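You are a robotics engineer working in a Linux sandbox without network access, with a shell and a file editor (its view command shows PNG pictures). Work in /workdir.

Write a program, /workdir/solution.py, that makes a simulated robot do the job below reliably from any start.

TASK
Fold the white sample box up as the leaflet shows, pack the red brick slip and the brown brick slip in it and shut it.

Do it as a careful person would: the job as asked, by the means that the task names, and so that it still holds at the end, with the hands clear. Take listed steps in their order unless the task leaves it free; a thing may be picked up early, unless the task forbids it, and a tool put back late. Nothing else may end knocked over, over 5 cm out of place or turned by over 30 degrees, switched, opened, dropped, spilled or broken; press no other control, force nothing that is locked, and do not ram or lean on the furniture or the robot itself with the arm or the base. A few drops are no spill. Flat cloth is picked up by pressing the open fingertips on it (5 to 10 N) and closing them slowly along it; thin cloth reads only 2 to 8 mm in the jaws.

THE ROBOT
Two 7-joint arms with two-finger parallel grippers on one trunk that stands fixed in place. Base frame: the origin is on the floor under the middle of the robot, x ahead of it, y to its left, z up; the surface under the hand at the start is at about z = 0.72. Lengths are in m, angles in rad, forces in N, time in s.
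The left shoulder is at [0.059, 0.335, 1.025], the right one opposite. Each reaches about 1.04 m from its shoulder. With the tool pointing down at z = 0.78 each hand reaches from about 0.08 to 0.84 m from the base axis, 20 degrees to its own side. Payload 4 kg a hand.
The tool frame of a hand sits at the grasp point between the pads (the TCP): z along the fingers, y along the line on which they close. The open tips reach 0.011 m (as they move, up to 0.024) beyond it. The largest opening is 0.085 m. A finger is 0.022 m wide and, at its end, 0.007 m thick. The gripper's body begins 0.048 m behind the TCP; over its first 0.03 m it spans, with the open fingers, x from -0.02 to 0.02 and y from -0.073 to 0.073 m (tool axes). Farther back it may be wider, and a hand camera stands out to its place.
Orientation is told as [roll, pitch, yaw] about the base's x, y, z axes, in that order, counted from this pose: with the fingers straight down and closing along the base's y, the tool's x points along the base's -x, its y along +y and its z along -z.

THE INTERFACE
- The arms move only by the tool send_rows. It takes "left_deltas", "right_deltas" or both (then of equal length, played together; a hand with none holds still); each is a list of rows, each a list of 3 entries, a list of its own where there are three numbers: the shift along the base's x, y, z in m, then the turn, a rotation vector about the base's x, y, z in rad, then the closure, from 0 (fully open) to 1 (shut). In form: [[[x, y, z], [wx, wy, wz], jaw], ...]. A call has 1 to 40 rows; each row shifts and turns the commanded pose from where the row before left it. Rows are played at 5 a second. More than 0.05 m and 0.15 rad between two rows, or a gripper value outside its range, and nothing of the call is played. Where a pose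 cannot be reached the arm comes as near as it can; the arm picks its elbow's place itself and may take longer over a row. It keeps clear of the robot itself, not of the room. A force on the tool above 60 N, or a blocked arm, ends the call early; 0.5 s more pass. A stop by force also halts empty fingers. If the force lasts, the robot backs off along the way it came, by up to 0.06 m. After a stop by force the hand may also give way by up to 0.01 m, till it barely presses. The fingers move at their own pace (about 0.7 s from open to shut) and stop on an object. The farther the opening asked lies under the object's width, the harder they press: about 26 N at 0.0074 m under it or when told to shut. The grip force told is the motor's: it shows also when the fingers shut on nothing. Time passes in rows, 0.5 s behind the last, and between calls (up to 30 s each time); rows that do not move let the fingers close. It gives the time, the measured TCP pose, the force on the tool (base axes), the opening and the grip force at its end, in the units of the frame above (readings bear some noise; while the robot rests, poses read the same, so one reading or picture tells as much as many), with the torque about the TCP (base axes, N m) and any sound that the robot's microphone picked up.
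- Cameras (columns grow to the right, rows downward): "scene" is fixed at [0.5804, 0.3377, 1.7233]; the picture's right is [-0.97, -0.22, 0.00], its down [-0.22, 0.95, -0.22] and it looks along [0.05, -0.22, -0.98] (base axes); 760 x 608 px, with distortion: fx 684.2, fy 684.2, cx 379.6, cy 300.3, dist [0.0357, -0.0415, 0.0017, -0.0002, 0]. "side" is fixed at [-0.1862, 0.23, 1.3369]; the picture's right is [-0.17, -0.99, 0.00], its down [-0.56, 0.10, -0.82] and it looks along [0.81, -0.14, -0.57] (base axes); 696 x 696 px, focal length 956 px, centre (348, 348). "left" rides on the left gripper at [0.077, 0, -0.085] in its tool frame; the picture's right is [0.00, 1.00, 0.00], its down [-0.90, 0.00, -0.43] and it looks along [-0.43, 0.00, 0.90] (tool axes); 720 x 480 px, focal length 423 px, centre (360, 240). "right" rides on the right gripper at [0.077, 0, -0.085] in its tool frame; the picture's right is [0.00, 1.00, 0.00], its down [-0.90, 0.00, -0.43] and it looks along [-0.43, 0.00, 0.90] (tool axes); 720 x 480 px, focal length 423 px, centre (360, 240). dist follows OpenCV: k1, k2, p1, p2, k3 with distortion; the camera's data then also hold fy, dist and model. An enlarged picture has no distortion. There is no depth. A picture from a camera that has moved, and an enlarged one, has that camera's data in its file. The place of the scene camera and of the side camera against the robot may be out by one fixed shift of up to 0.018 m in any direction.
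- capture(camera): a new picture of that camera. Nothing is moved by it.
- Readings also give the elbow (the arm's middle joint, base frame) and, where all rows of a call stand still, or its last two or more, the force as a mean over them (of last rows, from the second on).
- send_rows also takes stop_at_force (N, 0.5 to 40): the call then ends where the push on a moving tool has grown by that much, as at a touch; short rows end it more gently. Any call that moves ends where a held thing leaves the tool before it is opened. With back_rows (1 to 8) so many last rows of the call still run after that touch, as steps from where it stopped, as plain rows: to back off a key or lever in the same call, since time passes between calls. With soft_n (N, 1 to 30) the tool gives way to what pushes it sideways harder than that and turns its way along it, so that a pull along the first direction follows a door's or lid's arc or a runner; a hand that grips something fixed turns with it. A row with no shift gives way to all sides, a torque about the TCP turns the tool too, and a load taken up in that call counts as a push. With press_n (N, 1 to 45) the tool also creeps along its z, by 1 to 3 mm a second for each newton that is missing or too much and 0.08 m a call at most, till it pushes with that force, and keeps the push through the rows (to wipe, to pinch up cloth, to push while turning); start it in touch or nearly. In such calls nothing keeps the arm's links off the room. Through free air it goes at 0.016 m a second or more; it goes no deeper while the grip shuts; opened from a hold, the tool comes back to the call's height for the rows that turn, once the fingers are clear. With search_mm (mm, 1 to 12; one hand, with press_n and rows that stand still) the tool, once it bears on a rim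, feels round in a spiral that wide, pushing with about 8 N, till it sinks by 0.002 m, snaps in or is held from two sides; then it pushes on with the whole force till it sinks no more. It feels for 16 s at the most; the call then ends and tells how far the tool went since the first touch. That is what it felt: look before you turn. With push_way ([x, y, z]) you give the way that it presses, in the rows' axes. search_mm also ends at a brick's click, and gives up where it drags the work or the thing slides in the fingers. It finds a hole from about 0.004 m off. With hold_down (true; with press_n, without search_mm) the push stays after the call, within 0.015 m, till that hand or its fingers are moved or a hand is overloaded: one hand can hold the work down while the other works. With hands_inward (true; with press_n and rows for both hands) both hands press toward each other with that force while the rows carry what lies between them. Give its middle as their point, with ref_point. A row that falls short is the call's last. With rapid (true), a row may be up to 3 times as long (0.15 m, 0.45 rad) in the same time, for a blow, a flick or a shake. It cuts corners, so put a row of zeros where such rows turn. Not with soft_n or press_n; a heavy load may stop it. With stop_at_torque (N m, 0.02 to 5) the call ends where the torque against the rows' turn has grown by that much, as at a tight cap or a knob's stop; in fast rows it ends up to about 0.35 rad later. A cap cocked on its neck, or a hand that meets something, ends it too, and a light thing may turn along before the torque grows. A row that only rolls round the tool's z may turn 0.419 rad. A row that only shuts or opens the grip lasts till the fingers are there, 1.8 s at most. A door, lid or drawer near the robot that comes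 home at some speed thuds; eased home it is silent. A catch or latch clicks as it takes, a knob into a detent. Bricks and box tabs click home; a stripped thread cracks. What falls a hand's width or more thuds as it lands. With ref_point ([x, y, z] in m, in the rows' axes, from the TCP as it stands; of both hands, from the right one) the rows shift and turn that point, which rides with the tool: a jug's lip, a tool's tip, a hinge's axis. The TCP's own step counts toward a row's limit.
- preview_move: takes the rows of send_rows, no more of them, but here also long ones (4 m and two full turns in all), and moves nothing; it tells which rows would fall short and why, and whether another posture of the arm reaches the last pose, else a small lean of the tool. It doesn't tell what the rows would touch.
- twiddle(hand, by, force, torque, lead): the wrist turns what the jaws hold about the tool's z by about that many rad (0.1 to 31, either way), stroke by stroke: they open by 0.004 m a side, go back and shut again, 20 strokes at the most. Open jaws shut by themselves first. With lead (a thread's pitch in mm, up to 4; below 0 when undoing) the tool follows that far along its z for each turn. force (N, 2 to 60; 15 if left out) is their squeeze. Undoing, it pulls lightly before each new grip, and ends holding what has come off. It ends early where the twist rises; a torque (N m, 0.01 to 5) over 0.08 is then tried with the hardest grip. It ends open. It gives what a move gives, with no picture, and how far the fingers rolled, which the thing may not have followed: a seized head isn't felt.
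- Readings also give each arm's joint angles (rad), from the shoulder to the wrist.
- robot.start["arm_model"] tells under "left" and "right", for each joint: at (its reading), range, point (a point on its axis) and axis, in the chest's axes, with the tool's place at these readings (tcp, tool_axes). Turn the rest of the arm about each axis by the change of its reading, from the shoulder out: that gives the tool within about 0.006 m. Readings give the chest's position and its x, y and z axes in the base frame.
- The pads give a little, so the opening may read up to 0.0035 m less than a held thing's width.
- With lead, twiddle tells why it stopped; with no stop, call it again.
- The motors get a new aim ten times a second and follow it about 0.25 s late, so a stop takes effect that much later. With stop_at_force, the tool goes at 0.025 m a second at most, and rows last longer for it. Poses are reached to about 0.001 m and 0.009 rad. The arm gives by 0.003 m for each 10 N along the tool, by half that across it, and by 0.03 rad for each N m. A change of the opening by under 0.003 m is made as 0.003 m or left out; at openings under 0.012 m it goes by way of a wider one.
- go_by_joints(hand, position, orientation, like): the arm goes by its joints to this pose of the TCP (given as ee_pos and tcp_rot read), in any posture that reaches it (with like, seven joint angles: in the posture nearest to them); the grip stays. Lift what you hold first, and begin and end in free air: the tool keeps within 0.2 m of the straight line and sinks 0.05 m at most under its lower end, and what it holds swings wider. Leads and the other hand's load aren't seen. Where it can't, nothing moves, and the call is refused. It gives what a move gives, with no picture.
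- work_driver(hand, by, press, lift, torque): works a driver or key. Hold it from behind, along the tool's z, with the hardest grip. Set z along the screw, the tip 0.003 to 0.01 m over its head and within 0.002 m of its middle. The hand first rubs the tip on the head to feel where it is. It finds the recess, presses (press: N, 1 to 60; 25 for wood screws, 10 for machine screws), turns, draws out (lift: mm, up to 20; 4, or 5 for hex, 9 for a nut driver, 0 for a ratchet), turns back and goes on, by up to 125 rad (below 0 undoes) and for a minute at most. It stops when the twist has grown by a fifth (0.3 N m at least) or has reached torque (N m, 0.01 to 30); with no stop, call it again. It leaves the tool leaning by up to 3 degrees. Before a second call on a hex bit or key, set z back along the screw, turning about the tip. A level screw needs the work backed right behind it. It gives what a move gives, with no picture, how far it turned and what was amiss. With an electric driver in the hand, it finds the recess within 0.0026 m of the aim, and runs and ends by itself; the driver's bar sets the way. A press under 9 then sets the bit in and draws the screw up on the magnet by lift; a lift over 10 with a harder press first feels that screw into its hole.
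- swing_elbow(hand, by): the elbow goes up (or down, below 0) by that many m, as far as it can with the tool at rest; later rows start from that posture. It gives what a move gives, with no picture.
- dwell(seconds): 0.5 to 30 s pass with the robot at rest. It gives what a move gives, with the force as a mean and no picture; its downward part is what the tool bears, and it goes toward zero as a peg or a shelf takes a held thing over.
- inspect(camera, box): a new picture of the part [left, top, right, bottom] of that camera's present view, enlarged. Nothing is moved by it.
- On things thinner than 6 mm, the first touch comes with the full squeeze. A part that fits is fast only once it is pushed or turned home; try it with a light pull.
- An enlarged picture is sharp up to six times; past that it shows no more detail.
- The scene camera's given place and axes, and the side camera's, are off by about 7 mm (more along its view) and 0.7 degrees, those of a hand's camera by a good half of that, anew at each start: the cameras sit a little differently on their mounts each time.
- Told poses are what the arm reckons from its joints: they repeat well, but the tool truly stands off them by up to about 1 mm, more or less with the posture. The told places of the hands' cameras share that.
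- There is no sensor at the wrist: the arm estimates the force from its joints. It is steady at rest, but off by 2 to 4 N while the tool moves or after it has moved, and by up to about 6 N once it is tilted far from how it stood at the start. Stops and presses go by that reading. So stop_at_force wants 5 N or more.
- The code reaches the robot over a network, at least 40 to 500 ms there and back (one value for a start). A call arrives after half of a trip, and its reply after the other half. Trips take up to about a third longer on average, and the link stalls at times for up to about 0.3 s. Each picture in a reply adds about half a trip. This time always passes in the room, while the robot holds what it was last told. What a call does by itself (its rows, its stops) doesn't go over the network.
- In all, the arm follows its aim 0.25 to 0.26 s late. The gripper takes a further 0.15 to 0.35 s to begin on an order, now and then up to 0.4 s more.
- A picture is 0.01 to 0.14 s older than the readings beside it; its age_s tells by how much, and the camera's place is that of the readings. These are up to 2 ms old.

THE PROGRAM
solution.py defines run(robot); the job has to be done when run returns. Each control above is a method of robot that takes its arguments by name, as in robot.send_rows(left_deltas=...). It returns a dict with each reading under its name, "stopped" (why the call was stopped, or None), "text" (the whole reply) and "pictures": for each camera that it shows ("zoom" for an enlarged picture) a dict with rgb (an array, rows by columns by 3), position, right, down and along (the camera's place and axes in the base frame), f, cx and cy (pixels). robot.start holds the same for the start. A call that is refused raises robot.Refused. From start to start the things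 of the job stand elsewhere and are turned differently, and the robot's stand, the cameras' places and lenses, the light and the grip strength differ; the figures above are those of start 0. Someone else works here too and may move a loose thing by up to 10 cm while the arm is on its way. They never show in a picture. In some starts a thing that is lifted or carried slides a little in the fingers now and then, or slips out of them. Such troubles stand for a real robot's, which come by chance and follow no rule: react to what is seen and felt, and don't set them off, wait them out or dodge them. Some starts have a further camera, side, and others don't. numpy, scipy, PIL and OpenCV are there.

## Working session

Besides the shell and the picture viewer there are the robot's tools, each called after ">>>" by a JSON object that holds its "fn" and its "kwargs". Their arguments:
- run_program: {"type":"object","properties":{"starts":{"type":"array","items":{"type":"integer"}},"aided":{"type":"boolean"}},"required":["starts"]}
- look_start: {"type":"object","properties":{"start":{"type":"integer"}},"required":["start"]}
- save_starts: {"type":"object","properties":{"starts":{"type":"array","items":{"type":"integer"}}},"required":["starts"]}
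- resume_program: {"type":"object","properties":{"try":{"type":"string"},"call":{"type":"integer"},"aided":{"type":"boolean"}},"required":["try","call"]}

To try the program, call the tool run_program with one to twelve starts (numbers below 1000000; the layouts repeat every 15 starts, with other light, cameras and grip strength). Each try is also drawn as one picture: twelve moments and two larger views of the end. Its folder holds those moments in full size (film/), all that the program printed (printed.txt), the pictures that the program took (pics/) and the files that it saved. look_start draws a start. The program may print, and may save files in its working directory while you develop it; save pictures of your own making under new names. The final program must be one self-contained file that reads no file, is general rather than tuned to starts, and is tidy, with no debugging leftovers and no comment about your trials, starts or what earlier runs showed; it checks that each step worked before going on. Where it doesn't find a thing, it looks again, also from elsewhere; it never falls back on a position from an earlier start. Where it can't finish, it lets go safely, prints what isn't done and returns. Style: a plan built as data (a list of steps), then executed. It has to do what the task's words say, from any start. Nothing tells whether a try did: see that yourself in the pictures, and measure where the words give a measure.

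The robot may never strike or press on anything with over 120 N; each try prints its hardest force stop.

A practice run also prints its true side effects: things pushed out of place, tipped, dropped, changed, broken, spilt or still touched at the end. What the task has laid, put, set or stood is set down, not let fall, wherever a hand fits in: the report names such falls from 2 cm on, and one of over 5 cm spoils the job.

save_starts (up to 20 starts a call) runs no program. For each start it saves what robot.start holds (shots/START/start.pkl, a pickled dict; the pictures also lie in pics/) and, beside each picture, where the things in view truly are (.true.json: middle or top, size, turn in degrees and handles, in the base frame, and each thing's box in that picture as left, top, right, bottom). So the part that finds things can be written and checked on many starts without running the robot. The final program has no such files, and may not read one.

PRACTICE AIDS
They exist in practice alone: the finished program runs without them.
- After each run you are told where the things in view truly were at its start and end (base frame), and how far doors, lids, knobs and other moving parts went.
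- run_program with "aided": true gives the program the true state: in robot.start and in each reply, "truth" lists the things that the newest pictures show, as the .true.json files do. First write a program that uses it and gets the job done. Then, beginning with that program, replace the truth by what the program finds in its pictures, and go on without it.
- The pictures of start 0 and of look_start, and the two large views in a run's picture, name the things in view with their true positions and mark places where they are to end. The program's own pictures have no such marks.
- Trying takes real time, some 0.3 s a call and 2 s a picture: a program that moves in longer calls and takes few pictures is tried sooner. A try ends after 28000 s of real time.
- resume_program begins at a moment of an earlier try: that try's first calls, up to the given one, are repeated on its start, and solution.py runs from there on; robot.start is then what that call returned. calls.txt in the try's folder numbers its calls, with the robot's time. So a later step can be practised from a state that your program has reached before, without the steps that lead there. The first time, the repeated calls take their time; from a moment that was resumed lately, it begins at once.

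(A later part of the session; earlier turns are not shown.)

```bash
cd /workdir; cat dev/steps.py; sed -n 1,360p dev/job.py
```

```text
# ---------------------------------------------------------------- the plan

def stands(least):
    return lambda job, name: job.box.angles[name] >= least


def front_raised(job):
    angles = job.box.angles
    return angles["wall top"] + angles["inner wall"] >= 60 and angles["front wall"] >= 7


def front_locked(job):
    return job.box.angles["front wall"] >= 80 and job.arms.clicks > 0


def lies_aside(job, colour):
    return job.packed(colour) and np.ptp(np.sign(job.box.local(job.slips[colour].edges())[:, 0])) == 0


def back_creased(job):
    return job.box.angles["back wall"] >= 5


def lid_shut(job):
    return lid_lies_level(job.views, job.box)


def side_way(name):
    """A side that is bent far over presses its ears outward."""
    return {name: (0, 50, 110), **{name.replace("side", ear): (0, -15, -60) for ear in ("front ear", "back ear")}}


TRIES = 5
FRONT_WAY = {"front wall": (0, 0, 21, 51, 91), "wall top": (0, 6, 6, 33, 82), "inner wall": (0, 75, 75, 75, 100)}
LID_WAY = {"back wall": (0, 15, 50, 90, 92), "lid": (0, 0, 40, 55, 92)}

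# What is done, how and to what; the angles that panels take on their way; how to tell that it has worked.
Step = collections.namedtuple("Step", "words action arguments way worked")
PLAN = [
    *[Step(f"fold the {name} up", Job.fold_side, (name,), side_way(name), stands(66))
      for name in ("left side", "right side")],
    *[Step(f"fold the {name} in", Job.fold_ear, (name,), {name: (-80, 130)}, stands(66))
      for name in ("right back ear", "right front ear", "left front ear", "left back ear")],
    Step("crease the front", Job.raise_front, (), FRONT_WAY, front_raised),
    Step("roll the front over the ears and lock it", Job.roll_front, (), FRONT_WAY, front_locked),
    Step("bring the lid within reach", Job.draw_near, (), {}, Job.lies_near),
    *[Step(f"fold the {name} up", Job.fold_lid_flap, (name,), {name: (0, 130)}, stands(least))
      for name, least in (("right lid wing", 76), ("left lid wing", 76), ("lid flap", 48))],
    Step("pack the red slip", Job.pack, ("red",), {}, Job.packed),
    Step("push the red slip aside", Job.push_aside, ("red",), {}, lies_aside),
    Step("pack the brown slip", Job.pack, ("brown",), {}, Job.packed),
    Step("leave the red slip in the box", Job.pack, ("red",), {}, Job.packed),
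    Step("crease the back wall", Job.crease_back, (), LID_WAY, back_creased),
    Step("shut the lid", Job.shut_lid, (), LID_WAY, lid_shut),
]


def attempt(job, words, action, *arguments):
    """Tells whether an action ran to its end; if not, whatever the reason, the hands let go."""
    try:
        action(job, *arguments)
        return True
    except Exception as trouble:
        print(f"{words}: {trouble}")
    try:
        job.let_go()
    except (Failed, job.arms.robot.Refused) as trouble:
        print(f"let go: {trouble}")
    return False


def carry_out(job, step):
    """Tries a step, in another posture each time, till a look shows that it has worked; tells whether it has.

    A fold may have worked though it was cut short; any other step has to run to its end.
    """
    job.tried = []
    for _ in range(TRIES):
        job.chosen = None
        ran = attempt(job, step.words, step.action, *step.arguments)
        if not any(attempt(job, "look at the box", Job.look, step.way) for _ in range(2)):
            return False
        if (ran or step.way) and step.worked(job, *step.arguments):
            return True
        job.tried += [job.chosen] if job.chosen else []
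    return False


def run(robot):
    job, undone = Job(robot), list(PLAN)
    if any(attempt(job, "find the things", Job.survey) for _ in range(TRIES)):
        while undone and carry_out(job, undone[0]):
            undone.pop(0)
    print("Not done: " + "; ".join(step.words for step in undone) if undone else "The box is packed and shut.")


# ---------------------------------------------------------------- the job

WORK_ZONES = [(162, -40, 40), (145, -125, 125), (45, -200, 0)]
LID_ZONES = [(110, -104, 120), (150, 165, 215), (112, 120, 285), (30, 200, 320)]
LID_PLACE, LID_YAW = vec(565, 110, TABLE), -70.0
LID_SPOTS = [(x, y) for x in (-115, 115) for y in (178, 202)] + [(-12, 289), (12, 289)]
WALL_EDGE = (-74.3, 42.3)
GUIDE_LINE, GUIDE_STEP = -60.0, 1.8
EASY_REACH = 680.0


def other_slip(colour):
    return SLIPS[colour == SLIPS[0]]


def felt(offset):
    """How far out an edge was felt from its place; a finger that got far beyond that has met none."""
    return offset if offset > -7 else 0.0


class Job(Watcher):

    # -- folding

    def pushing(self, hand, pose, force):
        """What to aim at for the hand to stand at a pose while it pushes with a force."""
        offset = self.arms.give(hand) @ force
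        return shifted(pose, offset * min(1, MOST_OFFSET / max(np.linalg.norm(offset), 1)))

    def follow(self, holder):
        """The box goes with the finger that holds it."""
        now = self.arms.pose(holder)[:3]
        self.box.origin[:2] += (now - self.held_at)[:2]
        self.held_at = now

    def edge_stances(self, out):
        """Ways to stand the shut fingers against an edge that faces out."""
        across = np.cross(UP, out)
        facing = np.degrees(np.arctan2(out[1], out[0]))
        return stances([across * a + out for a in range(-27, 28, 3)], (facing, facing + 180))

    def take_hold(self, hand, start, hold, force, then=()):
        """Brings the working hand to its start and presses the box down with the other."""
        holder = other(hand)
        self.approach({hand: start, holder: shifted(hold, HOVER * UP)})
        self.arms.settle(*HANDS)
        press = [hold, self.pushing(holder, hold, force / 2), self.pushing(holder, hold, force)]
        self.arms.move({holder: press, hand: list(then) or [start] * 3}, step=9)
        self.held_at = hold[:3].copy()
        self.follow(holder)

    def release(self, holder):
        self.follow(holder)
        pose = self.arms.pose(holder)
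        self.arms.move({holder: [pose, shifted(pose, HOVER * UP)]}, step=15)

    def raise_flap(self, name, reach, first, along, grip, spots, bends):
        """Lifts a flat flap by its edge and pushes it on through the given bends.

        A bend: where the leading corner of the fingers is (out from the hinge, up) and how it pushes (inward, up).
        """
        box, arms = self.box, self.arms
        _, flat_out, distance, _ = PANELS[name]
        out = box.way(*flat_out)
        root = vec(*flat_out) * distance + vec(*along)
        lead, ground = FINGER_WIDTH / 2, 0.0

        def point(s, z):
            return box.at(*root, z + ground) + out * (s + lead)

        def stroke(s, z, inward=0.0, upward=0.0):
            return self.pushing(hand, placed(stance, point(s, z)), upward * UP - inward * out)

        def by_edge(radius, angle, below, squeeze):
            c, s = np.cos(np.radians(angle)), np.sin(np.radians(angle))
            bend = CREASE / radius * min(angle / 18, 1)
            return stroke(reach + radius * (c - 1) + 1.5 * s, max(1.5 + radius * s - 1.5 * c - below, 0),
                          squeeze * c + bend * s, bend * c - squeeze * s)

        keys = [(reach + 8, 2), (0, reach - 12), bends[-1][:2]]
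        work = self.edge_stances(out)[:, None] + [np.r_[point(s, z), 0, 0, 0, 0] for s, z in keys]
        hand, way, (hold,) = self.share(work, [box.at(*spot, CARD) for spot in spots], [box, box.folded({name: 90})])
        holder, stance = other(hand), way[0]
        lead = -(tip_corners(stance) @ out).min()
        land = placed(stance, point(reach + 7, lowest(stance)))
        self.take_hold(hand, shifted(land, HOVER * UP), hold, grip / 4 * out - 42 * UP,
                       [shifted(land, 4 * UP), land, shifted(land, -4 * UP)])
        ground = arms.pose(hand)[2] - TABLE
        arms.move({hand: [stroke(reach + 1, 0, 2, -4), stroke(reach, 0, grip, -3)]}, step=5)
        self.follow(holder)
        root += vec(*flat_out) * felt((arms.pose(hand)[:3] - point(reach, 0)) @ out)
        arms.move({hand: [by_edge(first, angle, 0, grip) for angle in (7, 15, 24, 34)]}, step=6)
        self.follow(holder)
        below, squeeze = first * np.sin(np.radians(10)), grip * 0.85 * first / reach
        way = [stroke(reach + 7, first / 2), stroke(reach + 7, 2),
               stroke(reach + 3, 0, 0, -2), stroke(reach, 0, squeeze, -2)]
        for angle in (14, 22, 31, 41, 53, 65, 77, 90):
            slide = max(angle - 41, 0) / 49
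            lower = below + (0.3 * min(reach, 55) - below) * slide
            way.append(by_edge(reach, angle, lower, squeeze * max(1 - angle / 75, 0)))
        way += [stroke(*bend) for bend in bends]
        arms.move({hand: way + way[-1:]}, step=8)
        self.follow(holder)
        return hand, stroke

    def fold_flap(self, name, reach, along, grip, spots, end, stiffest=CREASE):
        """Bends a flap so far over that it springs back to stand up."""
        radius = 0.74 * reach

        def bend(angle, share=1.0):
            c, s = np.cos(np.radians(angle)), np.sin(np.radians(angle))
            push = share * np.interp(angle, (132, 148), (CREASE, stiffest)) / radius
            return radius * c + 1.5 * s, 1.5 + radius * s - 1.5 * c, push * s, push * c

        bends = [bend(angle) for angle in np.linspace(90, end, int((end - 90) / 9) + 1)[1:]]
        hand, stroke = self.raise_flap(name, reach, reach, along, grip, spots, bends)
        back = [stroke(*bend(angle, 0)) for angle in np.linspace(end - 15, 70, 7)]
        self.arms.move({hand: back + [stroke(reach * 0.6, reach + 12)]}, step=8)
        self.release(other(hand))
        self.box.angles[name] = 0.547 * (end - 12)

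    def fold_side(self, name):
        x = PANELS[name][1][0]
        self.make_room([(x * 129, -12), (x * 129, 12)])
        self.fold_flap(name, 39.5, (0, 0), 21, [(-x * a, 0) for a in (0, 25)], 163, 950)

    def sweep(self, name, stance, angles):
        """Places for the fingers that hold an ear at these angles."""
        _, flat_out, distance, outline = PANELS[name]
        axes = tool_axes(stance)
        profile = (7, 0), (14, 6), (19, 25)
        outside = vec(*[(i * 11, j * half, -up) for i in (-1, 1) for j in (-1, 1) for half, up in profile]) @ axes.T
        poses = []
        for angle in angles:
            shape = self.box.folded({name: angle})
            rotation, _ = shape.frames()[name]
            root = shape.on(name, (np.sign(outline[0][0]) * 100, flat_out[1] * distance))
            ahead, normal = rotation[:, 1] * flat_out[1], -rotation[:, 2]
            radius = np.interp(angle, (-20, 10, 55, 90), (24, 31, 31, 24))
            wanted = (TABLE + 11 + lowest(stance), root @ ahead + radius + 12 * axes[:, 2] @ ahead,
                      root @ normal + CARD / 2 - (outside @ normal).min())
            poses.append(placed(stance, np.linalg.solve([UP, ahead, normal], wanted)))
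        return np.array(poses)

    def fold_ear(self, name):
        """Sweeps an ear far inward, and then sets its side, which has given way, upright again."""
        x, y = np.sign(PANELS[name][3][0][0]), PANELS[name][1][1]
        self.make_room([(x * 100, y * 95)])
        box, end = self.box, 163 + 3 * y
        leans = [box.way(x * a, y * b) for a in (-8, 0, 8) for b in (-8, 0, 8, 16, 24)]
        keys = self.sweep(name, np.zeros(7), (-55, 60, 100, 130, end))
        work = stances(leans, (box.yaw, box.yaw + 180))[:, None] + keys
        spots = [box.at(-x * a, -y * b, CARD) for a, b in ((-15, -10), (0, 0), (25, 20))]
        hand, way, (hold,) = self.share(work, spots, [box, box.folded({name: 90})], box.way(0, 16 * y))
        start = self.sweep(name, way[0], [box.angles[name] - 22])[0]
        self.take_hold(hand, shifted(start, 36 * UP), hold, -38 * UP, [shifted(start, 18 * UP), start, start])
        way = list(self.sweep(name, way[0], np.linspace(box.angles[name] - 10, end, 15)))
        self.arms.move({hand: way + way[-1:]}, step=9)
        back = list(self.sweep(name, way[0], np.linspace(end - 20, 60, 6)))
        around, beside, against = (placed(start, box.at(x * a, y * b, 24)) for a, b in ((112, 98), (112, 55), (94, 55)))
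        upright = self.pushing(hand, against, box.way(-8 * x, 0))
        self.arms.move({hand: back + [around, beside, upright, upright, beside, shifted(beside, 30 * UP)]}, step=12)
        self.release(other(hand))
        box.angles[name] = 0.547 * (end - 12)

    def front_chain(self, front, top, inner, radius):
        """A point on the back of the inner wall, and the force there that keeps the creases so bent."""
        ways = [self.box.way(0, -np.cos(a), np.sin(a)) for a in np.radians(np.cumsum([front, top, inner]))]
        axis = self.box.way(-1, 0)
        from_inner = radius * ways[2] + CARD / 2 * np.cross(ways[2], axis)
        from_front = 39.3 * ways[0] + 6.7 * ways[1] + from_inner
        moments = [1.2 * CREASE * min(front / 18, 1), 1.13 * CREASE * min(inner / 18, 1), 0]
        force = np.linalg.solve([np.cross(axis, from_front), np.cross(axis, from_inner), axis], moments)
        return self.box.at(0, -74, CARD / 2) + from_front, force * min(1, 20 / np.linalg.norm(force))

    def raise_front(self):
        self.make_room([(-12, -165), (12, -165)])
        box, arms = self.box, self.arms
        out = box.way(0, -1)
        # front wall, wall top, inner wall, how far the fingers end short of the edge, their lean
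        lift = [(0, 4, 4, 0, 0), (0, 8, 8, 0, 0), (0, 13, 13, 0, 0), (0, 17, 18, 0, 0)]
        bends = [(0, 5, 6, 7, 0), (0, 11, 12, 7, 2), (0, 17, 19, 7, 6), (2, 17, 29, 7, 10),
                 (4, 17, 39, 7, 12), (6, 17, 51, 7, 13), (7, 17, 65, 8, 13), (7, 17, 80, 9, 12), (7, 17, 95, 9, 9),
                 (5, 17, 110, 9, 6), (3, 16, 125, 9, 3), (2, 15, 140, 9, 3), (1, 15, 152, 9, 3),
                 (2, 15, 120, 9, 0), (2, 12, 90, 9, 0)]

        def poses(stances, front, top, inner, short, lean):
            stances = stances - np.r_[0, 0, 0, lean * out[:2], 0, 0]
            on_face = front + top + inner > 90 + lean
            point, force = self.front_chain(front, top, inner, 36.5 - short * on_face)
            if not on_face:
                point = point - short * turn(box.way(-1, 0), lean) @ UP
            leads = [min(tip_corners(stance), key=lambda corner: corner @ (out + UP / 4)) for stance in stances]
            stances[:, :3] = point - leads + np.outer(leads @ box.way(1, 0), box.way(1, 0))
            return stances, force

        stances = self.edge_stances(out)
        work = np.stack([poses(stances, *bends[i])[0] for i in (0, 6, -1)], 1)
        spots = [box.at(x, y, CARD) for x in (-15, 0, 15) for y in (40, 58)]
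        hand, way, (hold,) = self.share(work, spots, [box, box.folded({"front wall": 90, "inner wall": 90})])
        holder, stance = other(hand), way[0]
        lead = -(tip_corners(stance) @ out).min()
        land = placed(stance, box.at(0, -156.5 - lead - 7, lowest(stance)))
        self.take_hold(hand, shifted(land, HOVER * UP), hold, 5 * out - 42 * UP,
                       [shifted(land, 4 * UP), land, shifted(land, -4 * UP)])
        land[2] = arms.pose(hand)[2]
        edge = shifted(land, -7 * out)
        arms.move({hand: [self.pushing(hand, shifted(edge, out), -2 * out - 4 * UP),
                          self.pushing(hand, edge, -19 * out - 3 * UP)]}, step=5)
        self.follow(holder)
        error = out * felt((arms.pose(hand) - edge)[:3] @ out) + UP * (land[2] - lowest(stance) - TABLE)

        def stroke(bend):
            (pose,), force = poses(stance[None], *bend)
            return self.pushing(hand, shifted(pose, error), force)

        arms.move({hand: [stroke(bend) for bend in lift]}, step=6)
        arms.move({hand: [shifted(land, 20 * UP), shifted(land, 2 * UP), shifted(land, -2 * UP - 3 * out)]}, step=8)
        way = [stroke(bend) for bend in bends]
        arms.move({hand: way}, step=7)

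        def apex(angle, squeeze, upward=0.0):
            c, s = np.cos(np.radians(angle)), np.sin(np.radians(angle))
            bend = CREASE / 40 * min(angle / 18, 1)
            pose = shifted(edge, box.way(0, 82.5 - 47.5 * c, 47.5 * s) + error * vec(1, 1, 0))
            return self.pushing(hand, pose, box.way(0, squeeze * c + bend * s, bend * c - squeeze * s + upward))

        behind = shifted(apex(0, 0), 12 * out)
        arms.move({hand: [shifted(behind, 28 * UP), shifted(behind, 3 * UP), apex(0, -6, -3), apex(0, 20, -3)]}, step=8)
        arms.move({hand: [apex(angle, 20) for angle in (7, 15, 24, 34, 42)]}, step=6)
        arms.move({hand: [shifted(behind, 35 * UP), shifted(behind, 60 * UP)]}, step=12)
        self.release(holder)
        box.angles.update({"front wall": 16, "wall top": 6, "inner wall": 77})

    def wall_presses(self):
        """Ways to stand the shut fingers across the front wall so that they bear on its inner edge."""
        box, presses = self.box, []
        inward, leans = box.way(0, 1), [box.way(x, y) for x in range(-35, 36, 7) for y in (0, 6, 12)]
        for pose in stances(leans, box.yaw + np.arange(0, 360, 30)):
            outer, inner = flattest_edge(pose, inward)
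            if -0.02 < (outer - inner)[2] / ((inner - outer) @ inward) < 0.33:
                presses.append(shifted(pose, -box.way(0, (outer + inner) @ inward, (outer + inner)[2]) / 2))
        return np.array(presses)

    def roll_front(self):
        """Scoops the front up with open jaws, rolls it over the ears, squeezes it, and presses its tabs home."""
        self.make_room([(0, -140)])
        box, arms = self.box, self.arms
        # the outer finger's end (y, z), the lean to the front, the gap, the push (inward, up)
        scoop = [(-142, 50, 18, 58, 0, 0), (-128, 8, 18, 58, 0, 0), (-115, 8, 18, 58, 3, 3), (-108, 20, 20, 58, 4, 5),
                 (-98, 29, 25, 58, 6, 4), (-89, 34, 32, 58, 7, 2), (-82, 36, 38, 58, 7, 0)]
        narrow = [(-81, 36, 38, 50, 7, 0), (-80, 36, 38, 42, 6, -1), (-79, 36, 38, 33, 6, -3)]
        roll = [(-78, 29, 30, 30, 3, -10), (-77, 24, 20, 28, 0, -12), (-76.5, 19, 9, 28, 0, -10),
                (-75.5, 16, 0, 26, 0, -6)]
        squeeze = [(-75.5, 18, 0, 18, 0, 0), (-70, 18, 0, 0, 0, 0)]

        def poses(stances, y, z, lean, gap, *_):
            middle = box.way(0, y + gap / 2 * np.cos(np.radians(lean)), z + gap / 2 * np.sin(np.radians(lean)))
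            return stances + np.r_[box.origin + middle, box.way(0, -lean)[:2], 0, gap]

        options = np.vstack([stances([box.way(side * x, 0) for x in range(-6, 25, 6)], (box.yaw, box.yaw + 180))
                             + np.r_[box.way(side * 30, 0), 0, 0, 0, 0] for side in (-1, 1)])
        work = np.stack([poses(options, *stage) for stage in (squeeze[-1], roll[2], scoop[0], scoop[-1])], 1)
        spots = [[box.at(x * 60, -70.5, z) for z in (43.5, 65)] + [box.at(x * 130, -30, 130)] * 2 for x in (-1, 1)]
        hand, way, (press, *_) = self.share(work, spots, [], holds=self.wall_presses())
        spots = [box.at(x, y, CARD) for x in (-15, 0, 15) for y in (25, 45)]
        flat_front = box.folded({"front wall": 0, "wall top": 0, "inner wall": 0})
        _, _, (hold,) = self.share(way[None], spots, [flat_front], hands=[hand])
        holder, stance = other(hand), way[0] - poses(np.zeros(7), *squeeze[-1])

        def strokes(stages):
            return [self.pushing(hand, poses(stance, *stage), box.way(0, *stage[4:])) for stage in stages]

        self.take_hold(hand, strokes(scoop)[0], hold, -38 * UP)
        arms.move({hand: strokes(scoop[1:])}, step=8)
        self.follow(holder)
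        narrowed = [arms.aim[hand]] + strokes(narrow)
        way = [pose for now, then in zip(narrowed, narrowed[1:]) for pose in (jaws_only(now, then[6]), then)]
        arms.move({hand: way}, step=3)
        arms.move({hand: [pose for pose in strokes(roll) for _ in range(2)]}, step=3)
        if arms.pose(hand)[2] > TABLE + 33 or arms.width(hand) > 39:
            raise Failed("the inner wall has not come down behind the ears")
        self.follow(holder)
        arms.move({hand: [pose for pose in strokes(squeeze) for _ in range(4)]}, step=3)
        self.release(holder)
        grip = arms.aim[hand]
        press = shifted(press, box.way(0, box.local(arms.pose(hand)[:3])[1] - arms.width(hand) / 2 + 75.5))
        self.travel({holder: shifted(press, 10 * UP)}, TABLE + 70)
        arms.clicks = 0
        arms.move({holder: [press] + [self.pushing(holder, press, box.way(0, 7, -44))] * 2}, step=5)
        for _ in range(4):
            arms.move({hand: [self.pushing(hand, shifted(grip, UP * (lowest(grip) - 10)), -22 * UP)] * 2}, step=4)
            arms.move({hand: [arms.pose(hand)] + [gapped(arms.pose(hand), 17)] * 5}, step=8)
            if arms.clicks >= 2:
                break
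            arms.move({hand: [gapped(grip, 17)] + [grip] * 5}, step=8)
        grip = arms.pose(hand)
        opened = gapped(grip, 26 if arms.clicks else 70)
        arms.move({holder: [shifted(press, 15 * UP)] + [shifted(press, 45 * UP)] * 4,
                   hand: [grip] + [opened] * 3 + [shifted(opened, 45 * UP)]}, step=15)
        if not arms.clicks:
            raise Failed("the tabs did not click home")
        top = placed(gapped(grip, 0), (*grip[:2], TABLE + WALL_EDGE[1] + lowest(grip)))
        above = shifted(top, 22 * UP)
        arms.move({hand: [above] * 4 + [top] + [self.pushing(hand, top, -36 * UP)] * 3 + [top, above]}, step=8)
        box.angles.update({"left side": 88, "right side": 88, "left front ear": 90, "right front ear": 90,
                           "front wall": 89, "wall top": 80, "inner wall": 99})

    # -- moving things

    def slide(self, point, shift, force):
        """Presses a finger on a thing and draws it along the table."""
        presses = stances([(0, 0), (-15, 0), (-28, 0)], range(0, 360, 30))
        presses[:, :3] = [point + lowest(press) * UP for press in presses]
        hand, (press, end) = self.choose(np.stack([presses, presses + np.r_[shift, 0, 0, 0, 0]], 1), [self.box])
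        self.approach({hand: shifted(press, HOVER * UP)}, [press, end])
        push = self.pushing(hand, end, force * (0.3 * unit(shift) - UP))
        way = [press, self.pushing(hand, press, -force * UP), push, push, end, shifted(end, HOVER * UP)]
        self.arms.move({hand: way}, step=6)

    def around(self, colour):
        """Points of all that stands up beside a slip."""
        return np.vstack([self.box.standing()] + [slip.edges() for name, slip in self.slips.items() if name != colour])

    def ways_to_carry(self, slip, goal, around):
        """Rows of poses that take a slip to a goal, low over the table, by the best grips that have room."""
        line = np.linspace(slip.origin, goal.origin, 13)
        near = distances(around[:, :2], line[:, :2]) < 56 + np.linalg.norm(line[1] - line[0])
        line[:, 2] = np.where(near, around[:, 2:], TABLE + CARD).max(0, initial=TABLE + CARD) + 5
        walls = np.vstack([around - UP * down for down in (0, 12, 24)])
        firsts, lasts = (stances([(0, 0)], (thing.yaw, thing.yaw + 180))[:, 5] for thing in (slip, goal))
        for gap, offsets in itertools.product((66, 58), ((0,), (-18, 18))):
            ways = []
            for first, last, tilt, along in itertools.product(firsts, lasts, (0, -8, 8, -16, 16, -24, 24), offsets):
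                yaws = np.interp(range(15), (1, 9), (first, last))
                points = np.vstack([slip.origin, line, goal.origin]) + heading(yaws) * along + UP * abs(tilt) / 5
                way = np.c_[points, heading(yaws)[:, :2] * tilt, yaws, 0 * yaws]
                way[0] = gapped(shifted(way[0], 3.5 * UP), gap)
                if abs(last - first) < 200 and room_from(walls, posture("left", way[0])[0]) > -3:
                    ways.append(way)
            if ways and np.isfinite([self.rate(hand, np.array(ways))[0] for hand in HANDS]).any():
                return ways
        return []

    def free_places(self, colour, reach, twist=0):
        """Places on the table around a slip, its edges at each, and how many mm each lacks of ample room."""
        table, slip = self.table, self.slips[colour]
        places = Grid(slip.origin, reach, reach / 25).points.reshape(-1, 3)
        edges = places[:, None] + Slip(vec(0, 0, 0), slip.yaw + twist).edges()
        inside, clear = (table.read(image, edges).min(1) for image in (table.inside, table.clear))
        free = (inside > 3) & (clear > 32) & (places[:, 1] > -260) & (np.hypot(*places.T[:2]) < EASY_REACH)
        around = np.vstack([self.around(colour), 1e4 * UP])
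        room = distances(edges[free][..., :2], around[:, :2]).min((1, 2), initial=999)
        return places[free], edges[free], np.maximum([12 - inside[free], (45 - clear[free]) / 2, 40 - room], 0).sum(0)

    def draw_clear(self, colour, goal):
        """Slides a slip, past all else, to the nearest place from where a hand can take it to a goal."""
        slip, around = self.slips[colour], self.around(colour)
```

```bash
cd /workdir; head -c 1500 runs/089_start5122/calls.txt; echo; grep -n -i "click" runs/089_start*/calls.txt | cut -c1-260 | head -40; cat runs/089_start5122/printed.txt | head
```

```text
1 1.5 s swing_elbow
2 3.2 s swing_elbow
3 6.3 s send_rows
4 6.4 s capture
5 12.3 s send_rows
6 12.5 s capture
7 12.7 s capture
8 19.8 s send_rows
9 21.6 s swing_elbow
10 21.7 s capture
11 22.0 s capture
12 25.0 s send_rows
13 26.8 s swing_elbow
14 26.9 s capture
15 27.2 s capture
16 33.2 s send_rows
17 33.4 s capture
18 34.8 s send_rows
19 36.6 s send_rows
20 38.5 s send_rows
21 41.9 s send_rows
22 42.1 s capture
23 42.3 s capture
24 44.2 s send_rows
25 46.2 s send_rows
26 49.6 s send_rows
27 52.0 s swing_elbow
28 52.1 s capture
29 52.4 s capture
30 53.8 s send_rows
31 55.9 s send_rows
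32 57.7 s send_rows
33 59.4 s send_rows
34 66.1 s send_rows
35 69.3 s send_rows
36 70.6 s send_rows
37 73.6 s send_rows
38 73.8 s capture
39 74.1 s capture
40 85.1 s send_rows
41 86.8 s swing_elbow
42 86.9 s capture
43 87.2 s capture
44 88.7 s send_rows
45 90.7 s send_rows
46 92.4 s send_rows
47 94.0 s send_rows
48 100.9 s send_rows
49 104.7 s send_rows
50 106.0 s send_rows
51 108.7 s send_rows
52 108.8 s capture
53 109.1 s capture
54 115.0 s send_rows
55 115.1 s capture
56 115.4 s capture
57 116.8 s send_rows
58 118.7 s send_rows
59 124.2 s send_rows
60 130.2 s send_rows
61 131.6 s send_rows
62 133.9 s send_rows
63 134.0 s capture
64 134.3 s capture
65 139.2 s send_rows
66 139.4 s capture
67 140.8 s send_rows
68 144.9 s send_rows
69 148.3 s send_rows
70 148.5 s capture
71 148.7 s capture
72 152.8 s send_rows
73 154.0 s swing_elbow
74 154.2 s capture
75 154.4 s capture
76 156.6 s send_rows
77 1
The box is packed and shut.
```

```bash
cd /workdir; sed -n 360,700p dev/job.py; cat dev/b.sh; cat dev/e2.py
```

```text
        slip, around = self.slips[colour], self.around(colour)
        in_the_way = around if slip.origin[2] > TABLE + 1 else np.vstack([around, self.box.edges()])
        places, _, lack = self.free_places(colour, 175)
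        shifts = (places - slip.origin) * (1, 1, 0)
        for shift in shifts[np.argsort(lack + np.linalg.norm(shifts, axis=1) / 4)[:400:5]]:
            passing = slip.local(in_the_way - np.linspace(0, shift, 12)[:, None])[..., :2]
            room = (abs(passing) - (Slip.LENGTH / 2, Slip.WIDTH / 2)).max(-1).min(-1)
            if room.min() > min(room[0], 5) - 2 and self.ways_to_carry(slip.moved(*shift[:2]), goal, around):
                break
        else:
            raise Failed(f"there is no room to take hold of the {colour} slip")
        self.doubtful.add(colour)
        self.slide(slip.slabs()[0][1] + UP * Slip.HEIGHT / 2, shift, 14)
        self.slips[colour] = slip.moved(*shift[:2])

    def push_over(self, colour):
        """Pushes a slip that stands on its long edge, or leans on something from there, over onto its face."""
        arms, slip, around = self.arms, self.slips[colour], np.vstack([self.around(colour), 1e4 * vec(1, 0, 0)])
        upright, way = slip.face()[2] < 0.2, unit(slip.face() * (1, 1, 0))
        landings = slip.origin + np.outer((45, -45), way)
        room = np.minimum(distances(landings[:, :2], around[:, :2]).min(1),
                          self.table.read(self.table.inside, landings))
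        way = -way if upright and room[1] > room[0] else way
        line = slip.origin + np.outer(np.linspace(((slip.solids()[0] - slip.origin) @ way).min() - 19, 20, 9), way)
        near = distances(line[:, :2], around[:, :2]).min(0) < 17
        line[:, 2] = around[near, 2].max(initial=TABLE + (37 if upright else 24)) + 3.5
        facing = np.degrees(np.arctan2(way[1], way[0]))
        ends = np.pad(line[[0, -1]], ((0, 0), (0, 4)))
        hand, (start, end) = self.choose(stances([(0, 0)], (facing, facing + 180))[:, None] + ends)
        self.travel({hand: shifted(start, 60 * UP), other(hand): self.aside(other(hand), [start, end])})
        arms.lower(hand, start)
        arms.move({hand: [placed(end, (*end[:2], arms.pose(hand)[2] + 1))]}, step=5, stop_at_force=14)
        arms.move({hand: [shifted(arms.aim[hand], 50 * UP - 8 * way)]}, step=15)
        self.slips[colour] = Slip(slip.origin + 25 * way, slip.yaw)

    def make_sure(self, colour):
        """Finds a slip; if it may have tipped, looks at it from both hands and lays it so that the jaws can take it."""
        self.seek_slip(colour)
        for _ in range(4 * (colour in self.doubtful)):
            near = self.slips.pop(colour)
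            slip = self.slips[colour] = find_tilted_slip(self.overlook(near.edges(), 150), colour, near.origin)
            if abs(slip.face() @ slip.way(0, 1)) < 0.2:
                return self.doubtful.discard(colour)
            self.push_over(colour)

    def grasp(self, colour, goal):
        """Takes hold of a slip; gives the hand, and its way to another slip, which is only thought of."""
        arms = self.arms
        for _ in range(5):
            self.make_sure(colour)
            slip = self.slips[colour]
            ways = self.ways_to_carry(slip, goal, self.around(colour))
            if not ways:
                self.draw_clear(colour, goal)
                continue
            hand, way = self.choose(np.array(ways))
            self.travel({hand: shifted(way[0], 90 * UP), other(hand): self.aside(other(hand), way)})
            score, seen = find_slip(self.view(hand), colour, slip, 60)
            twist = wrap(2 * (seen.yaw - slip.yaw)) / 2
            if score > 0.5 and (np.linalg.norm(seen.origin - slip.origin) > 10 or abs(twist) > 8):
                self.slips[colour] = seen
                continue
            del self.slips[colour]
            self.doubtful.add(colour)
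            if score > 0.5:
                pick = swung(shifted(way[0], seen.origin - slip.origin), seen.origin, turn(UP, twist))
                arms.move({hand: [shifted(pick, UP * (seen.solids()[0][:, 2].max() + 5 - pick[2]).clip(28, 80))]})
                if arms.lower(hand, pick) < 6:
                    arms.move({hand: [gapped(shifted(pick, -3 * UP), 0)] * 2}, insist=0)
                    if abs(arms.width(hand) - Slip.WIDTH) < 4:
                        return hand, np.array([arms.aim[hand], *way[1:]])
                self.let_go()
        raise Failed(f"the jaws could not get hold of the {colour} slip")

    def carry(self, colour, goal, opened):
        """Sets a slip down at a goal; where that is not free, or not where it was, the slip goes back."""
        arms = self.arms
        hand, (pick, *over, put) = self.grasp(colour, goal)
        arms.move({hand: [placed(pick, (*pick[:2], over[0][2]))] + over}, step=25, insist=0)
        moved = self.has_moved([self.view(hand), self.view("scene")])
        if abs(arms.width(hand) - Slip.WIDTH) > 4:
            raise Failed(f"the {colour} slip has left the jaws")
        if moved or arms.lower(hand, shifted(put, -4 * UP)) > 19:
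            level = max(pose[2] for pose in over)
            arms.move({hand: [placed(pose, (*pose[:2], level)) for pose in over[::-1]]}, step=25, insist=0)
            raise Failed(f"the {colour} slip has no room where it is to go")
        if abs(arms.width(hand) - Slip.WIDTH) < 4:
            self.doubtful.discard(colour)
        arms.settle(hand)
        free = gapped(shifted(arms.aim[hand], 4 * UP), opened)
        arms.move({hand: [free] * 3 + [shifted(free, 50 * UP)]}, step=15)

    def pack(self, colour):
        """Lays a slip in the box, from front to back, on the side away from the other slip."""
        for name in SLIPS:
            self.make_sure(name)
        if not self.packed(colour):
            side = -np.copysign(1, self.box.local(self.slips[other_slip(colour)].origin)[0])
            self.carry(colour, Slip(self.box.at(30 * side, 5, CARD), self.box.yaw + 90), 56)

    def push_aside(self, colour):
        """Spreads the jaws between a slip and the far side of the box, to make room for the next one."""
        self.pack(colour)
        self.seek_slip(colour)
        if self.packed(other_slip(colour)):
            return
        box = self.box
        across = box.local(self.slips[colour].edges())[:, 0]
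        side = -np.copysign(1, across.mean())
        middles = np.linspace(40 + max(side * across) / 2, 33, 6)
        way = [np.r_[box.at(side * x, 5, 10), 0, 0, 0, gap] for x, gap in zip(middles, (14, 30, 40, 48, 54, 59))]
        hand, way = self.choose(stances([(0, 0)], (box.yaw + 90, box.yaw - 90))[:, None] + way)
        self.approach({hand: shifted(way[0], 45 * UP)}, way)
        self.arms.move({hand: [*way, way[-1], gapped(way[-1], 50), shifted(gapped(way[-1], 50), 45 * UP)]}, step=15)

    def packed(self, colour):
        """Whether a slip lies flat in the box, from front to back, clear of the other one and of the lid's flaps."""
        slip = self.slips.get(colour)
        if not slip or colour in self.doubtful or slip.face()[2] < 0.97 or self.box.angles["front wall"] < 60:
            return False
        x, y, _ = self.box.local(slip.edges()).T
        return (abs(x).max() < 77 and -58 < y.min() and y.max() < 77 and np.ptp(x) < np.ptp(y)
                and sum(np.linalg.norm(thing.origin - slip.origin) < 40 for thing in self.slips.values()) == 1)

    def clear_slips(self, zones, boxes):
        """Takes slips out of these zones of all these boxes to the nearest free places; names those that find none."""

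        def leeway(edges):
            x, y, _ = np.moveaxis(np.concatenate([box.local(edges) for box in boxes], -2), -1, 0)
            return np.min([np.max([abs(x) - wide, front - y, y - back], 0) for wide, front, back in zones], (0, -1))

        left = []
        for colour in SLIPS:
            self.make_sure(colour)
            slip, options = self.slips[colour], []
            if leeway(slip.edges()) >= 0 or self.packed(colour):
                continue
            for twist in range(-90, 90, 15):
                places, edges, lack = self.free_places(colour, 300, twist)
                effort, spare = np.linalg.norm(places - slip.origin, axis=1) + abs(twist) / 3, leeway(edges)
                cost = effort + 14 * (lack + np.maximum(30 - spare, 0))
                options += [(cost[i], places[i], slip.yaw + twist) for i in np.flatnonzero((spare > 5) & (lack < 28))]
            if options:
                goal = Slip(*min(options, key=lambda option: option[0])[1:])
                self.carry(colour, goal, 66)
                self.slips[colour] = goal
            else:
                left.append(colour)
        return left

    def faults(self, places, yaw, spots, room=36, border=5):
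        """For each place of the box: how many mm it, and fingers at these spots, lack of table or of room."""
        table = self.table
        shape = Box((0, 0, TABLE), yaw, self.box.angles)
        fingers, card, floor = (places[:, None] * (1, 1, 0) + points for points in (
            np.array([shape.at(*spot) for spot in spots]), shape.edges()[::3], shape.on("floor", PANELS["floor"][3])))
        lacks = [9 - table.read(table.inside, fingers), border - table.read(table.inside, floor)]
        if table.leaflet:
            lacks += [room - table.leaflet.distance(fingers), 7 - table.leaflet.distance(card)]
        return sum(np.maximum(lack.max(1), 0) for lack in lacks)

    def make_room(self, spots):
        """Clears the slips away; slides the box if there is no room at these spots, or if it lay too far to work on."""
        box = self.box
        places, wanted = Grid(box.origin, 60, 4).points.reshape(-1, 3), box.origin - vec(36, 0, 0) * self.cramped
        faults = self.faults(places, box.yaw, spots)
        shift = places[np.argmin(faults + np.linalg.norm(places - wanted, axis=1) / 8)] - box.origin
        shift = (shift * 1.1 + 3 * unit(shift)) * (self.cramped or faults[len(places) // 2] > faults.min() + 3)
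        self.clear_slips(WORK_ZONES, [box, box.moved(*shift[:2])])
        if shift.any():
            self.slide(box.at(0, 20, CARD), shift, 24)
            self.box, self.cramped = box.moved(*shift[:2]), False
            self.look({})
            self.clear_slips(WORK_ZONES, [self.box])

    def draw_near(self):
        """Slides the box by its front wall to where both hands can work all around its lid.

        A slip that is in the way, and for which the table has no other room, rides along in the box.
        """
        box, arms = self.box, self.arms
        places, best = Grid(box.origin, 300, 10).points.reshape(-1, 3), (np.inf, None)
        for twist in range(-40, 41, 5):
            lid = places + box.moved(0, 0, twist).way(0, 182)
            yaw = box.yaw + twist
            astray = (((lid - LID_PLACE)[:, :2] / (35, 80)) ** 2).sum(1) + (wrap(yaw - LID_YAW) / 30) ** 2
            cost = (astray + abs(twist) / 20
                    + 3 * self.faults(places, yaw, LID_SPOTS) + self.faults(places, yaw, LID_SPOTS, 110, 35) / 8
                    + self.faults((places + box.origin) / 2, yaw - twist / 2, [(0, 0)]))
            guides = self.guides(box.moved(0, 0, twist))[:, ::3]
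            for i in np.argsort(cost)[:80:4]:
                shift = places[i] - box.origin
                awkward = min(self.rate("right", guides + np.r_[shift, 0, 0, 0, 0])[0].min(), 5)
                best = min(best, (cost[i] + 3 * awkward, box.moved(*shift[:2], twist)), key=lambda option: option[0])
        goal = self.goal = best[1]
        path = [box.moved(*(goal.origin - box.origin)[:2] * i / 4, (goal.yaw - box.yaw) * i / 4) for i in range(1, 5)]
        for colour in self.clear_slips(LID_ZONES, path):
            self.push_aside(colour)
        work = [[np.r_[shape.at(0, -70.6, 26), 0, 0, yaw + shape.yaw - box.yaw, 28] for shape in (box, goal)]
                for yaw in stances([(0, 0)], (box.yaw, box.yaw + 180))[:, 5]]
        hand, (grip, end) = self.choose(np.array(work))
        self.approach({hand: shifted(grip, 30 * UP)}, [grip, end])
        arms.move({hand: [grip, gapped(grip, 0)]}, step=12)
        if not 5 < arms.width(hand) < 14:
            raise Failed("the jaws missed the front wall")
        self.box, self.slips = goal, {colour: slip for colour, slip in self.slips.items() if not self.packed(colour)}
        arms.move({hand: [gapped(end, 0)] * 3 + [end, shifted(end, 35 * UP)]}, step=12)

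    def lies_near(self):
        return np.linalg.norm(self.box.at(0, 182) - self.goal.at(0, 182)) < 50

    def keep_near(self):
        if not self.lies_near():
            self.draw_near()
            self.look({})

    # -- the lid

    def fold_lid_flap(self, name):
        """The lid's wings are pressed flat; its flap is left springy, since that is what keeps the lid shut."""
        self.keep_near()
        x = PANELS[name][1][0]
        if x:
            self.fold_flap(name, 29.8, (0, 190), 25, [(-x * a, y) for a in (0, 12, 25) for y in (170, 190)], 172)
        else:
            self.fold_flap(name, 29.8, (0, 0), 25, [(0, 135), (0, 160)], 110)

    def crease_back(self):
        """Pinches the lid's flap and lifts the lid by it, straight, so that the crease behind the floor gives."""
        self.keep_near()
        box, arms = self.box, self.arms

        def lifted(grip, angle):
            return swung(shifted(grip, box.way(0, angle / 60)), box.at(0, 74, CARD / 2), turn(box.way(1, 0), angle))

        grips = np.vstack([stances([box.way(lean, -3) for lean in range(-24, 25, 8)], (box.yaw, box.yaw + 180))
                           + np.r_[box.at(x, 250.7, 7), 0, 0, 0, 0] for x in (-20, 0, 20)])
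        grips[:, 2] += [lowest(grip) for grip in grips]
        work = np.array([[lifted(grip, angle) for angle in (0, 24, 48)] for grip in grips])
        spots = [slip.at(along, 0, Slip.HEIGHT) for slip in self.slips.values() for along in (-12, 12)]
        hand, (grip, *_), (hold,) = self.share(work, spots, [box])
        astride = gapped(grip, 52)
        self.take_hold(hand, shifted(astride, 34 * UP), hold, -22 * UP, [shifted(astride, 17 * UP), astride, astride])
        arms.move({hand: [grip] * 3})
        arms.move({hand: [lifted(grip, angle) for angle in (12, 24, 36, 48, 48, 36, 24, 15)]}, step=16)
        free = gapped(lifted(grip, 15), 50)
        arms.move({hand: [free] * 3 + [shifted(free, -45 * tool_axes(free)[:, 2])]}, step=15)
        self.release(other(hand))
        box.angles["back wall"] = 15

    def guides(self, box):
        """Ways for the shut fingers to stand on the front wall, out of the lid's way, and to rock nearly upright."""
        line = GUIDE_LINE - FINGER_WIDTH / 2
        standing = np.vstack([stances([box.way(lean, 0) for lean in range(-24, 25, 8)], (box.yaw + 90, box.yaw - 90))
                              + np.r_[box.at(x, line, WALL_EDGE[1]), 0, 0, 0, 0] for x in (-45, 45)])
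        guides = np.array([[swung(shifted(pose, lowest(pose) * UP), box.at(0, *WALL_EDGE), turn(box.way(1, 0), lean))
                            for lean in (28, 28, 17, 6)] for pose in standing])
        sweep = np.vstack([box.folded({"back wall": 90, "lid": angle}).edges() for angle in (20, 31, 42)])
        return guides[room_from(sweep[sweep[:, 2] > TABLE + 70], posture("left", guides[:, 0])[0]) > 2]

    def shut_lid(self):
        """One hand pushes the lid over; the other holds the box by its front wall and rocks the flap in behind that."""
        box, arms = self.box, self.arms
        out = box.way(0, 1)
        # back wall, lid, how far from the lid's end the fingers end, the push along the lid
        lift = [(15, 0, 30, 0), (15, 0, 30, 6), (23, 0, 30, 5), (32, 0, 30, 4), (42, 0, 30, 3), (54, 0, 30, 2),
                (66, 0, 30, 1), (78, 0, 30, 0), (90, 0, 30, 0), (90, 15, 32, 0)]
        if box.angles["back wall"] > 30:
            lift = [(box.angles["back wall"], max(box.angles["lid"], 1), 32, 0)]
        lower = [(90, 30, 42, 0), (90, 45, 60, 0), (90, 55, 70, 0), (90, 63, 73, 0), (90, 71, 73, 0)]
        tuck = [(90, 77, 70, 0), (90, 84, 66, 0)]
        home = [(90, 87, 50, 0), (90, 90, 40, 0)]

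        def poses(stances, back, lid, short, squeeze):
            shape = box.folded({"back wall": back, "lid": lid})
            rotation, _ = shape.frames()["lid"]
            poses = stances.copy()
            if lid:
                point = shape.on("lid", (0, 251.2 - short), -CARD / 2)
                leads = np.array([max(tip_corners(s), key=lambda c: c @ (rotation[:, 2] - out / 9)) for s in stances])
            else:
                point = shape.on("lid", (0, 252.7), -CARD / 2) - short * UP
                leads = np.array([min(tip_corners(s), key=lambda c: c @ (out + UP / 4)) for s in stances])
            poses[:, :3] += point - leads + np.outer(leads @ box.way(1, 0), box.way(1, 0))
            return poses, rotation[:, 2] * 180 / (138 - short) * min(back / 18, 1) - squeeze * rotation[:, 1]

        options = np.vstack([self.edge_stances(out) + np.r_[box.way(x, 0), 0, 0, 0, 0] for x in (-30, 0, 30)])
        work = np.stack([poses(options, *stage)[0] for stage in (lift[0], lower[0], lower[-1], tuck[-1])], 1)
        hand, way, guide = self.share(work, [np.zeros(3)], [], holds=self.guides(box))
        holder, stance = other(hand), way[0].copy()
        stance[:3] = box.way(box.local(stance[:3])[0], 0)

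        def strokes(stages):
            pushes = [poses(stance[None], *stage) for stage in stages]
            return [self.pushing(hand, pose, force) for (pose,), force in pushes]

        self.take_hold(hand, shifted(way[0], 14 * out), guide[0], 6 * out - 22 * UP)
        arms.move({hand: strokes(lift + lower)}, step=12)
        for _ in range(3):
            rock = [self.pushing(holder, pose, 2 * out - 22 * UP) for pose in guide[2:] for _ in range(2)]
            arms.move({holder: rock}, step=4)
            arms.move({hand: strokes(tuck)}, step=6)
            if arms.pose(hand)[2] < way[-1, 2] + 8 and arms.force(hand)[2] < 13:
                break
            arms.move({hand: strokes(lower[-1:] * 2)}, step=6)
            leaning, guide = guide[0], guide + np.r_[GUIDE_STEP * out, 0, 0, 0, 0]
            hop = [shifted(pose, 7 * UP) for pose in (leaning, leaning, guide[0], guide[0])]
            arms.move({holder: [leaning, *hop, self.pushing(holder, guide[0], 6 * out - 22 * UP)]}, step=4)
        else:
            arms.move({hand: strokes(lower[::-1] + [(50, 25, 30, 0)])}, step=12)
            raise Failed("the lid's flap is stuck above the front wall")
        now = arms.pose(holder)
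        arms.move({holder: [now, shifted(now, 8 * UP - 10 * out), shifted(now, 60 * UP - 70 * out)]}, step=15)
        shut = poses(stance[None], *home[-1])[0][0]
        arms.move({hand: strokes(home) + [self.pushing(hand, shut, -2 * out - 7 * UP)] * 2}, step=6)
        arms.move({hand: [shifted(arms.pose(hand), 8 * UP)]}, step=3)
        arms.move({hand: [shifted(arms.pose(hand), 60 * UP)]}, step=15)
        box.angles.update({"back wall": 90, "lid": 90, "lid flap": 90})

    def let_go(self):
        """Sets down what is held, and takes both hands off the work."""
        arms = self.arms
        arms.settle(*HANDS)
        for hand in HANDS:
            pose, width = arms.pose(hand), arms.width(hand)
            if pose[6] == 0 and width > 40:
                arms.lower(hand, placed(pose, (*pose[:2], TABLE)))
                arms.settle(hand)
            if 1.5 < width < 70:
                arms.move({hand: [gapped(arms.aim[hand], width + 12)] * 3})
        lifts = {hand: UP * np.clip(TABLE + 110 - arms.aim[hand][2], 0, 70) for hand in HANDS}
        arms.move({hand: [shifted(arms.aim[hand], lifts[hand])] for hand in HANDS}, step=12)
#!/bin/sh
cd /workdir; cat dev/core.py dev/model.py dev/plan.py dev/see.py dev/eyes.py dev/job.py dev/steps.py dev/dbg.py dev/truth.py dev/$1.py > solution.py; python3 -c "import ast;ast.parse(open('solution.py').read())"; date
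def run(robot):
    J = Dev(robot); print('left:', [s[0] for s in execute(J, PLAN)][:1])
```

```bash
cd /workdir; cat dev/dbg.py; cat dev/truth.py | head -60; ls runs | tail -40 | tr '\n' ' '; ls runs/085_start*/ | head -20
```

```text
import pickle, sys
class Spy:
    """dev only: logs every reply, keeps the truth"""
    def __init__(s, robot):
        s.r = robot; s.start = robot.start; s.T = {}; s.Refused = robot.Refused; s.n = 0; s.note(robot.start)
    def note(s, r):
        for t in r.get('truth') or []: s.T[t['name'].replace('white sample box ', '')] = t
    def __getattr__(s, name):
        def call(**kw):
            r = getattr(s.r, name)(**kw); s.note(r); s.n += 1
            if name == 'send_rows' and not OFF: open('joints.txt', 'a').write(' '.join('%.4f' % v for h in HANDS for k in ('_ee_pos', '_tcp_rot', '_joint angles', '_elbow') for v in r[h + k]) + '\n')
            ex = [l for l in r['text'].split('\n') if l and not l.startswith(('left_', 'right_', 'time_s', 'chest', 'stops so far', 'left joints', 'right joints'))]
            if ex and name not in ('capture', 'inspect') and not OFF: log('  [%d]' % s.n, ' | '.join(ex)[:220])
            return r
        return call
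OFF = False
def log(*a):
    if OFF: print(*a)
    else: print(*a, file=open('log.txt', 'a'))
def r0(a): return '[' + ','.join('%.0f' % v for v in a).replace('-0,', '0,') + ']'
def r1(a): return '[' + ','.join('%.1f' % v for v in a) + ']'
def short(k): return ''.join(w[0] for w in k.split()) if k != 'lid' else 'lid'

ARM = None
class Dev(Job):
    seen = {}; way = None; shots = None; TRUE = True; verbose = False
    def __init__(s, robot):
        s.robot = robot = Spy(robot); s.data = []
        Job.__init__(s, robot)
        move = s.arms.move
        def logged(ways, *a, **k):
            try: return move(ways, *a, **k)
            finally:
                f = sys._getframe(1); A = s.arms
                if s.box and not OFF and f.f_code.co_name != 'move':
                    B = turn(UP, s.box.yaw)
                    log(' #%d t=%.0f %s:%d' % (s.robot.n, A.reply['time_s'], f.f_code.co_name, f.f_lineno), *['%s%s F%s w%.0f' % (h[0], r0(s.box.local(A.pose(h)[:3])), r0(A.force(h) @ B), A.width(h)) for h in HANDS], 'room %.0f' % f.f_locals['room'] if f.f_code.co_name == 'travel' else '', s.changes())
        s.arms.move = logged
    last = {}
    def changes(s):
        if 'white sample box' not in s.robot.T: return ''
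        t = s.true_box(); now = {**{short(k): v for k, v in t.angles.items() if k in s.robot.T}, 'X': t.origin[0], 'Y': t.origin[1], 'A': t.yaw}
        ch = {k: v for k, v in now.items() if abs(v - s.last.get(k, 0)) > 1.9}; s.last = {**s.last, **ch}
        return ' '.join('%s=%.0f' % kv for kv in ch.items())
    def true_box(s):
        b = s.robot.T['white sample box']
        return Box(vec(1000 * b['centre'][0], 1000 * b['centre'][1], TABLE), b['yaw'], {**(s.box.angles if s.box else {}), **{k: t['now'] for k, t in s.robot.T.items() if k in PANELS}})
    def report(s, tag):
        if 'white sample box' not in s.robot.T: 
            ch = ' '.join('%s=%d' % (short(k), v) for k, v in s.box.angles.items() if abs(v - s.seen.get(k, 0)) > 3); s.seen = dict(s.box.angles)
            return log('%s t=%.0f box%s' % (tag, s.arms.reply['time_s'], r0([*s.box.origin[:2], s.box.yaw])), ch, *['%s%s' % (c, r0([*s.box.local(v.origin)[:2], wrap(v.yaw - s.box.yaw)])) for c, v in s.slips.items()])
        t = s.true_box(); now = {k: round(v) for k, v in t.angles.items()}
        ch = ' '.join('%s=%d%+d' % (short(k), v, round(s.box.angles[k] - v)) for k, v in now.items() if abs(v - s.seen.get(k, 0)) > 2 or abs(s.box.angles[k] - v) > 6); s.seen = {k: v if abs(v - s.seen.get(k, 0)) > 2 else s.seen.get(k, 0) for k, v in now.items()}
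        sl = ['%s%s e%.0f' % (c, r0(s.box.local(v.origin)[:2]), np.linalg.norm(v.origin[:2] - 1000 * vec(*s.robot.T[c + ' brick slip']['centre'][:2]))) for c, v in s.slips.items() if c + ' brick slip' in s.robot.T]
        log('%s t=%.0f box%s err%s %.1f' % (tag, s.arms.reply['time_s'], r0([*t.origin[:2], t.yaw]), r1(t.local(s.box.origin)[:2]), wrap(s.box.yaw - t.yaw)), ch, *sl)
    def view(s, name):
        v = Job.view(s, name)
        if not OFF:
            t = s.true_box() if 'white sample box' in s.robot.T else None
            s.data.append(dict(call=s.robot.n, cam=name, by=[sys._getframe(i).f_code.co_name for i in (1, 2, 3, 4)], balls=s.arms.balls(name), errors={k: (c.error.copy(), c.hues) for k, c in s.cameras.items()},
                               belief=s.box and (s.box.origin.copy(), s.box.yaw, dict(s.box.angles)), truth=t and (t.origin, t.yaw, t.angles), way=s.way,
                               slips={c: s.robot.T.get(c + ' brick slip') for c in SLIPS}))
            pickle.dump(s.data, open('data.pkl', 'wb'))
        return v
    def share(s, *a, **k):
        h, w, hold = Job.share(s, *a, **k)
        log('  share', h, r0(s.box.local(w[0, :3])), r0(w[0, 3:6]), 'hold', r0(s.box.local(hold[0, :3])), r0(hold[0, 3:6]), 'room %.0f' % room_between(posture(h, w)[0], posture(other(h), hold)[0]).min())
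        return h, w, hold
    def choose(s, *a, **k):
        h, w = Job.choose(s, *a, **k); log('  choose', sys._getframe(1).f_code.co_name, h, r0(w[0, :6]), r0(w[-1, :6])); return h, w
_locate = locate
def locate(views, box, way):
    r = _locate(views, box, way); f = sys._getframe(1)
    if not OFF: log(' ~ locate', f.f_code.co_name, 'good %d bad %d shift %.1f' % (r[1], r[2], np.linalg.norm(r[0].origin - box.origin)))
    return r
_look, _survey, _attempt = Watcher.look, Watcher.survey, attempt
def look(s, way): s.way = way; _look(s, way); s.report('LOOK')
def survey(s):
    _survey(s); s.report('SURVEY'); log('  cams', *[k + r1(c.error) for k, c in s.cameras.items()])
    if not OFF: pickle.dump(dict(errors={k: (c.error, c.hues) for k, c in s.cameras.items()}, table={k: (v if k not in ('grid', 'leaflet') else vars(v)) for k, v in vars(s.table).items()}), open('survey.pkl', 'wb'))
def attempt(job, words, action, *a):
    if words != 'look at the box': log('== %s (call %d)' % (words, job.robot.n))
082_start3048 082_start3080 082_start3112 082_start3128 082_start3144 082_start3160 082_start3192 082_start3208 083_start3080 084_start4005 084_start4021 084_start4037 084_start4053 085_start4069 085_start4085 085_start4101 085_start4117 085_start4133 085_start4149 085_start4165 085_start4181 085_start4197 085_start4213 085_start4229 086_start4245 086_start4259 087_start4245 087_start4262 088_start4245 088_start4262 089_start5010 089_start5026 089_start5042 089_start5058 089_start5074 089_start5090 089_start5106 089_start5122 089_start5138 089_start5154 runs/085_start4069/:
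calls.txt
data.pkl
film
film.png
joints.txt
log.txt
pics
printed.txt
solution.py
survey.pkl

runs/085_start4085/:
calls.txt
data.pkl
film
film.png
joints.txt
log.txt
pics
```

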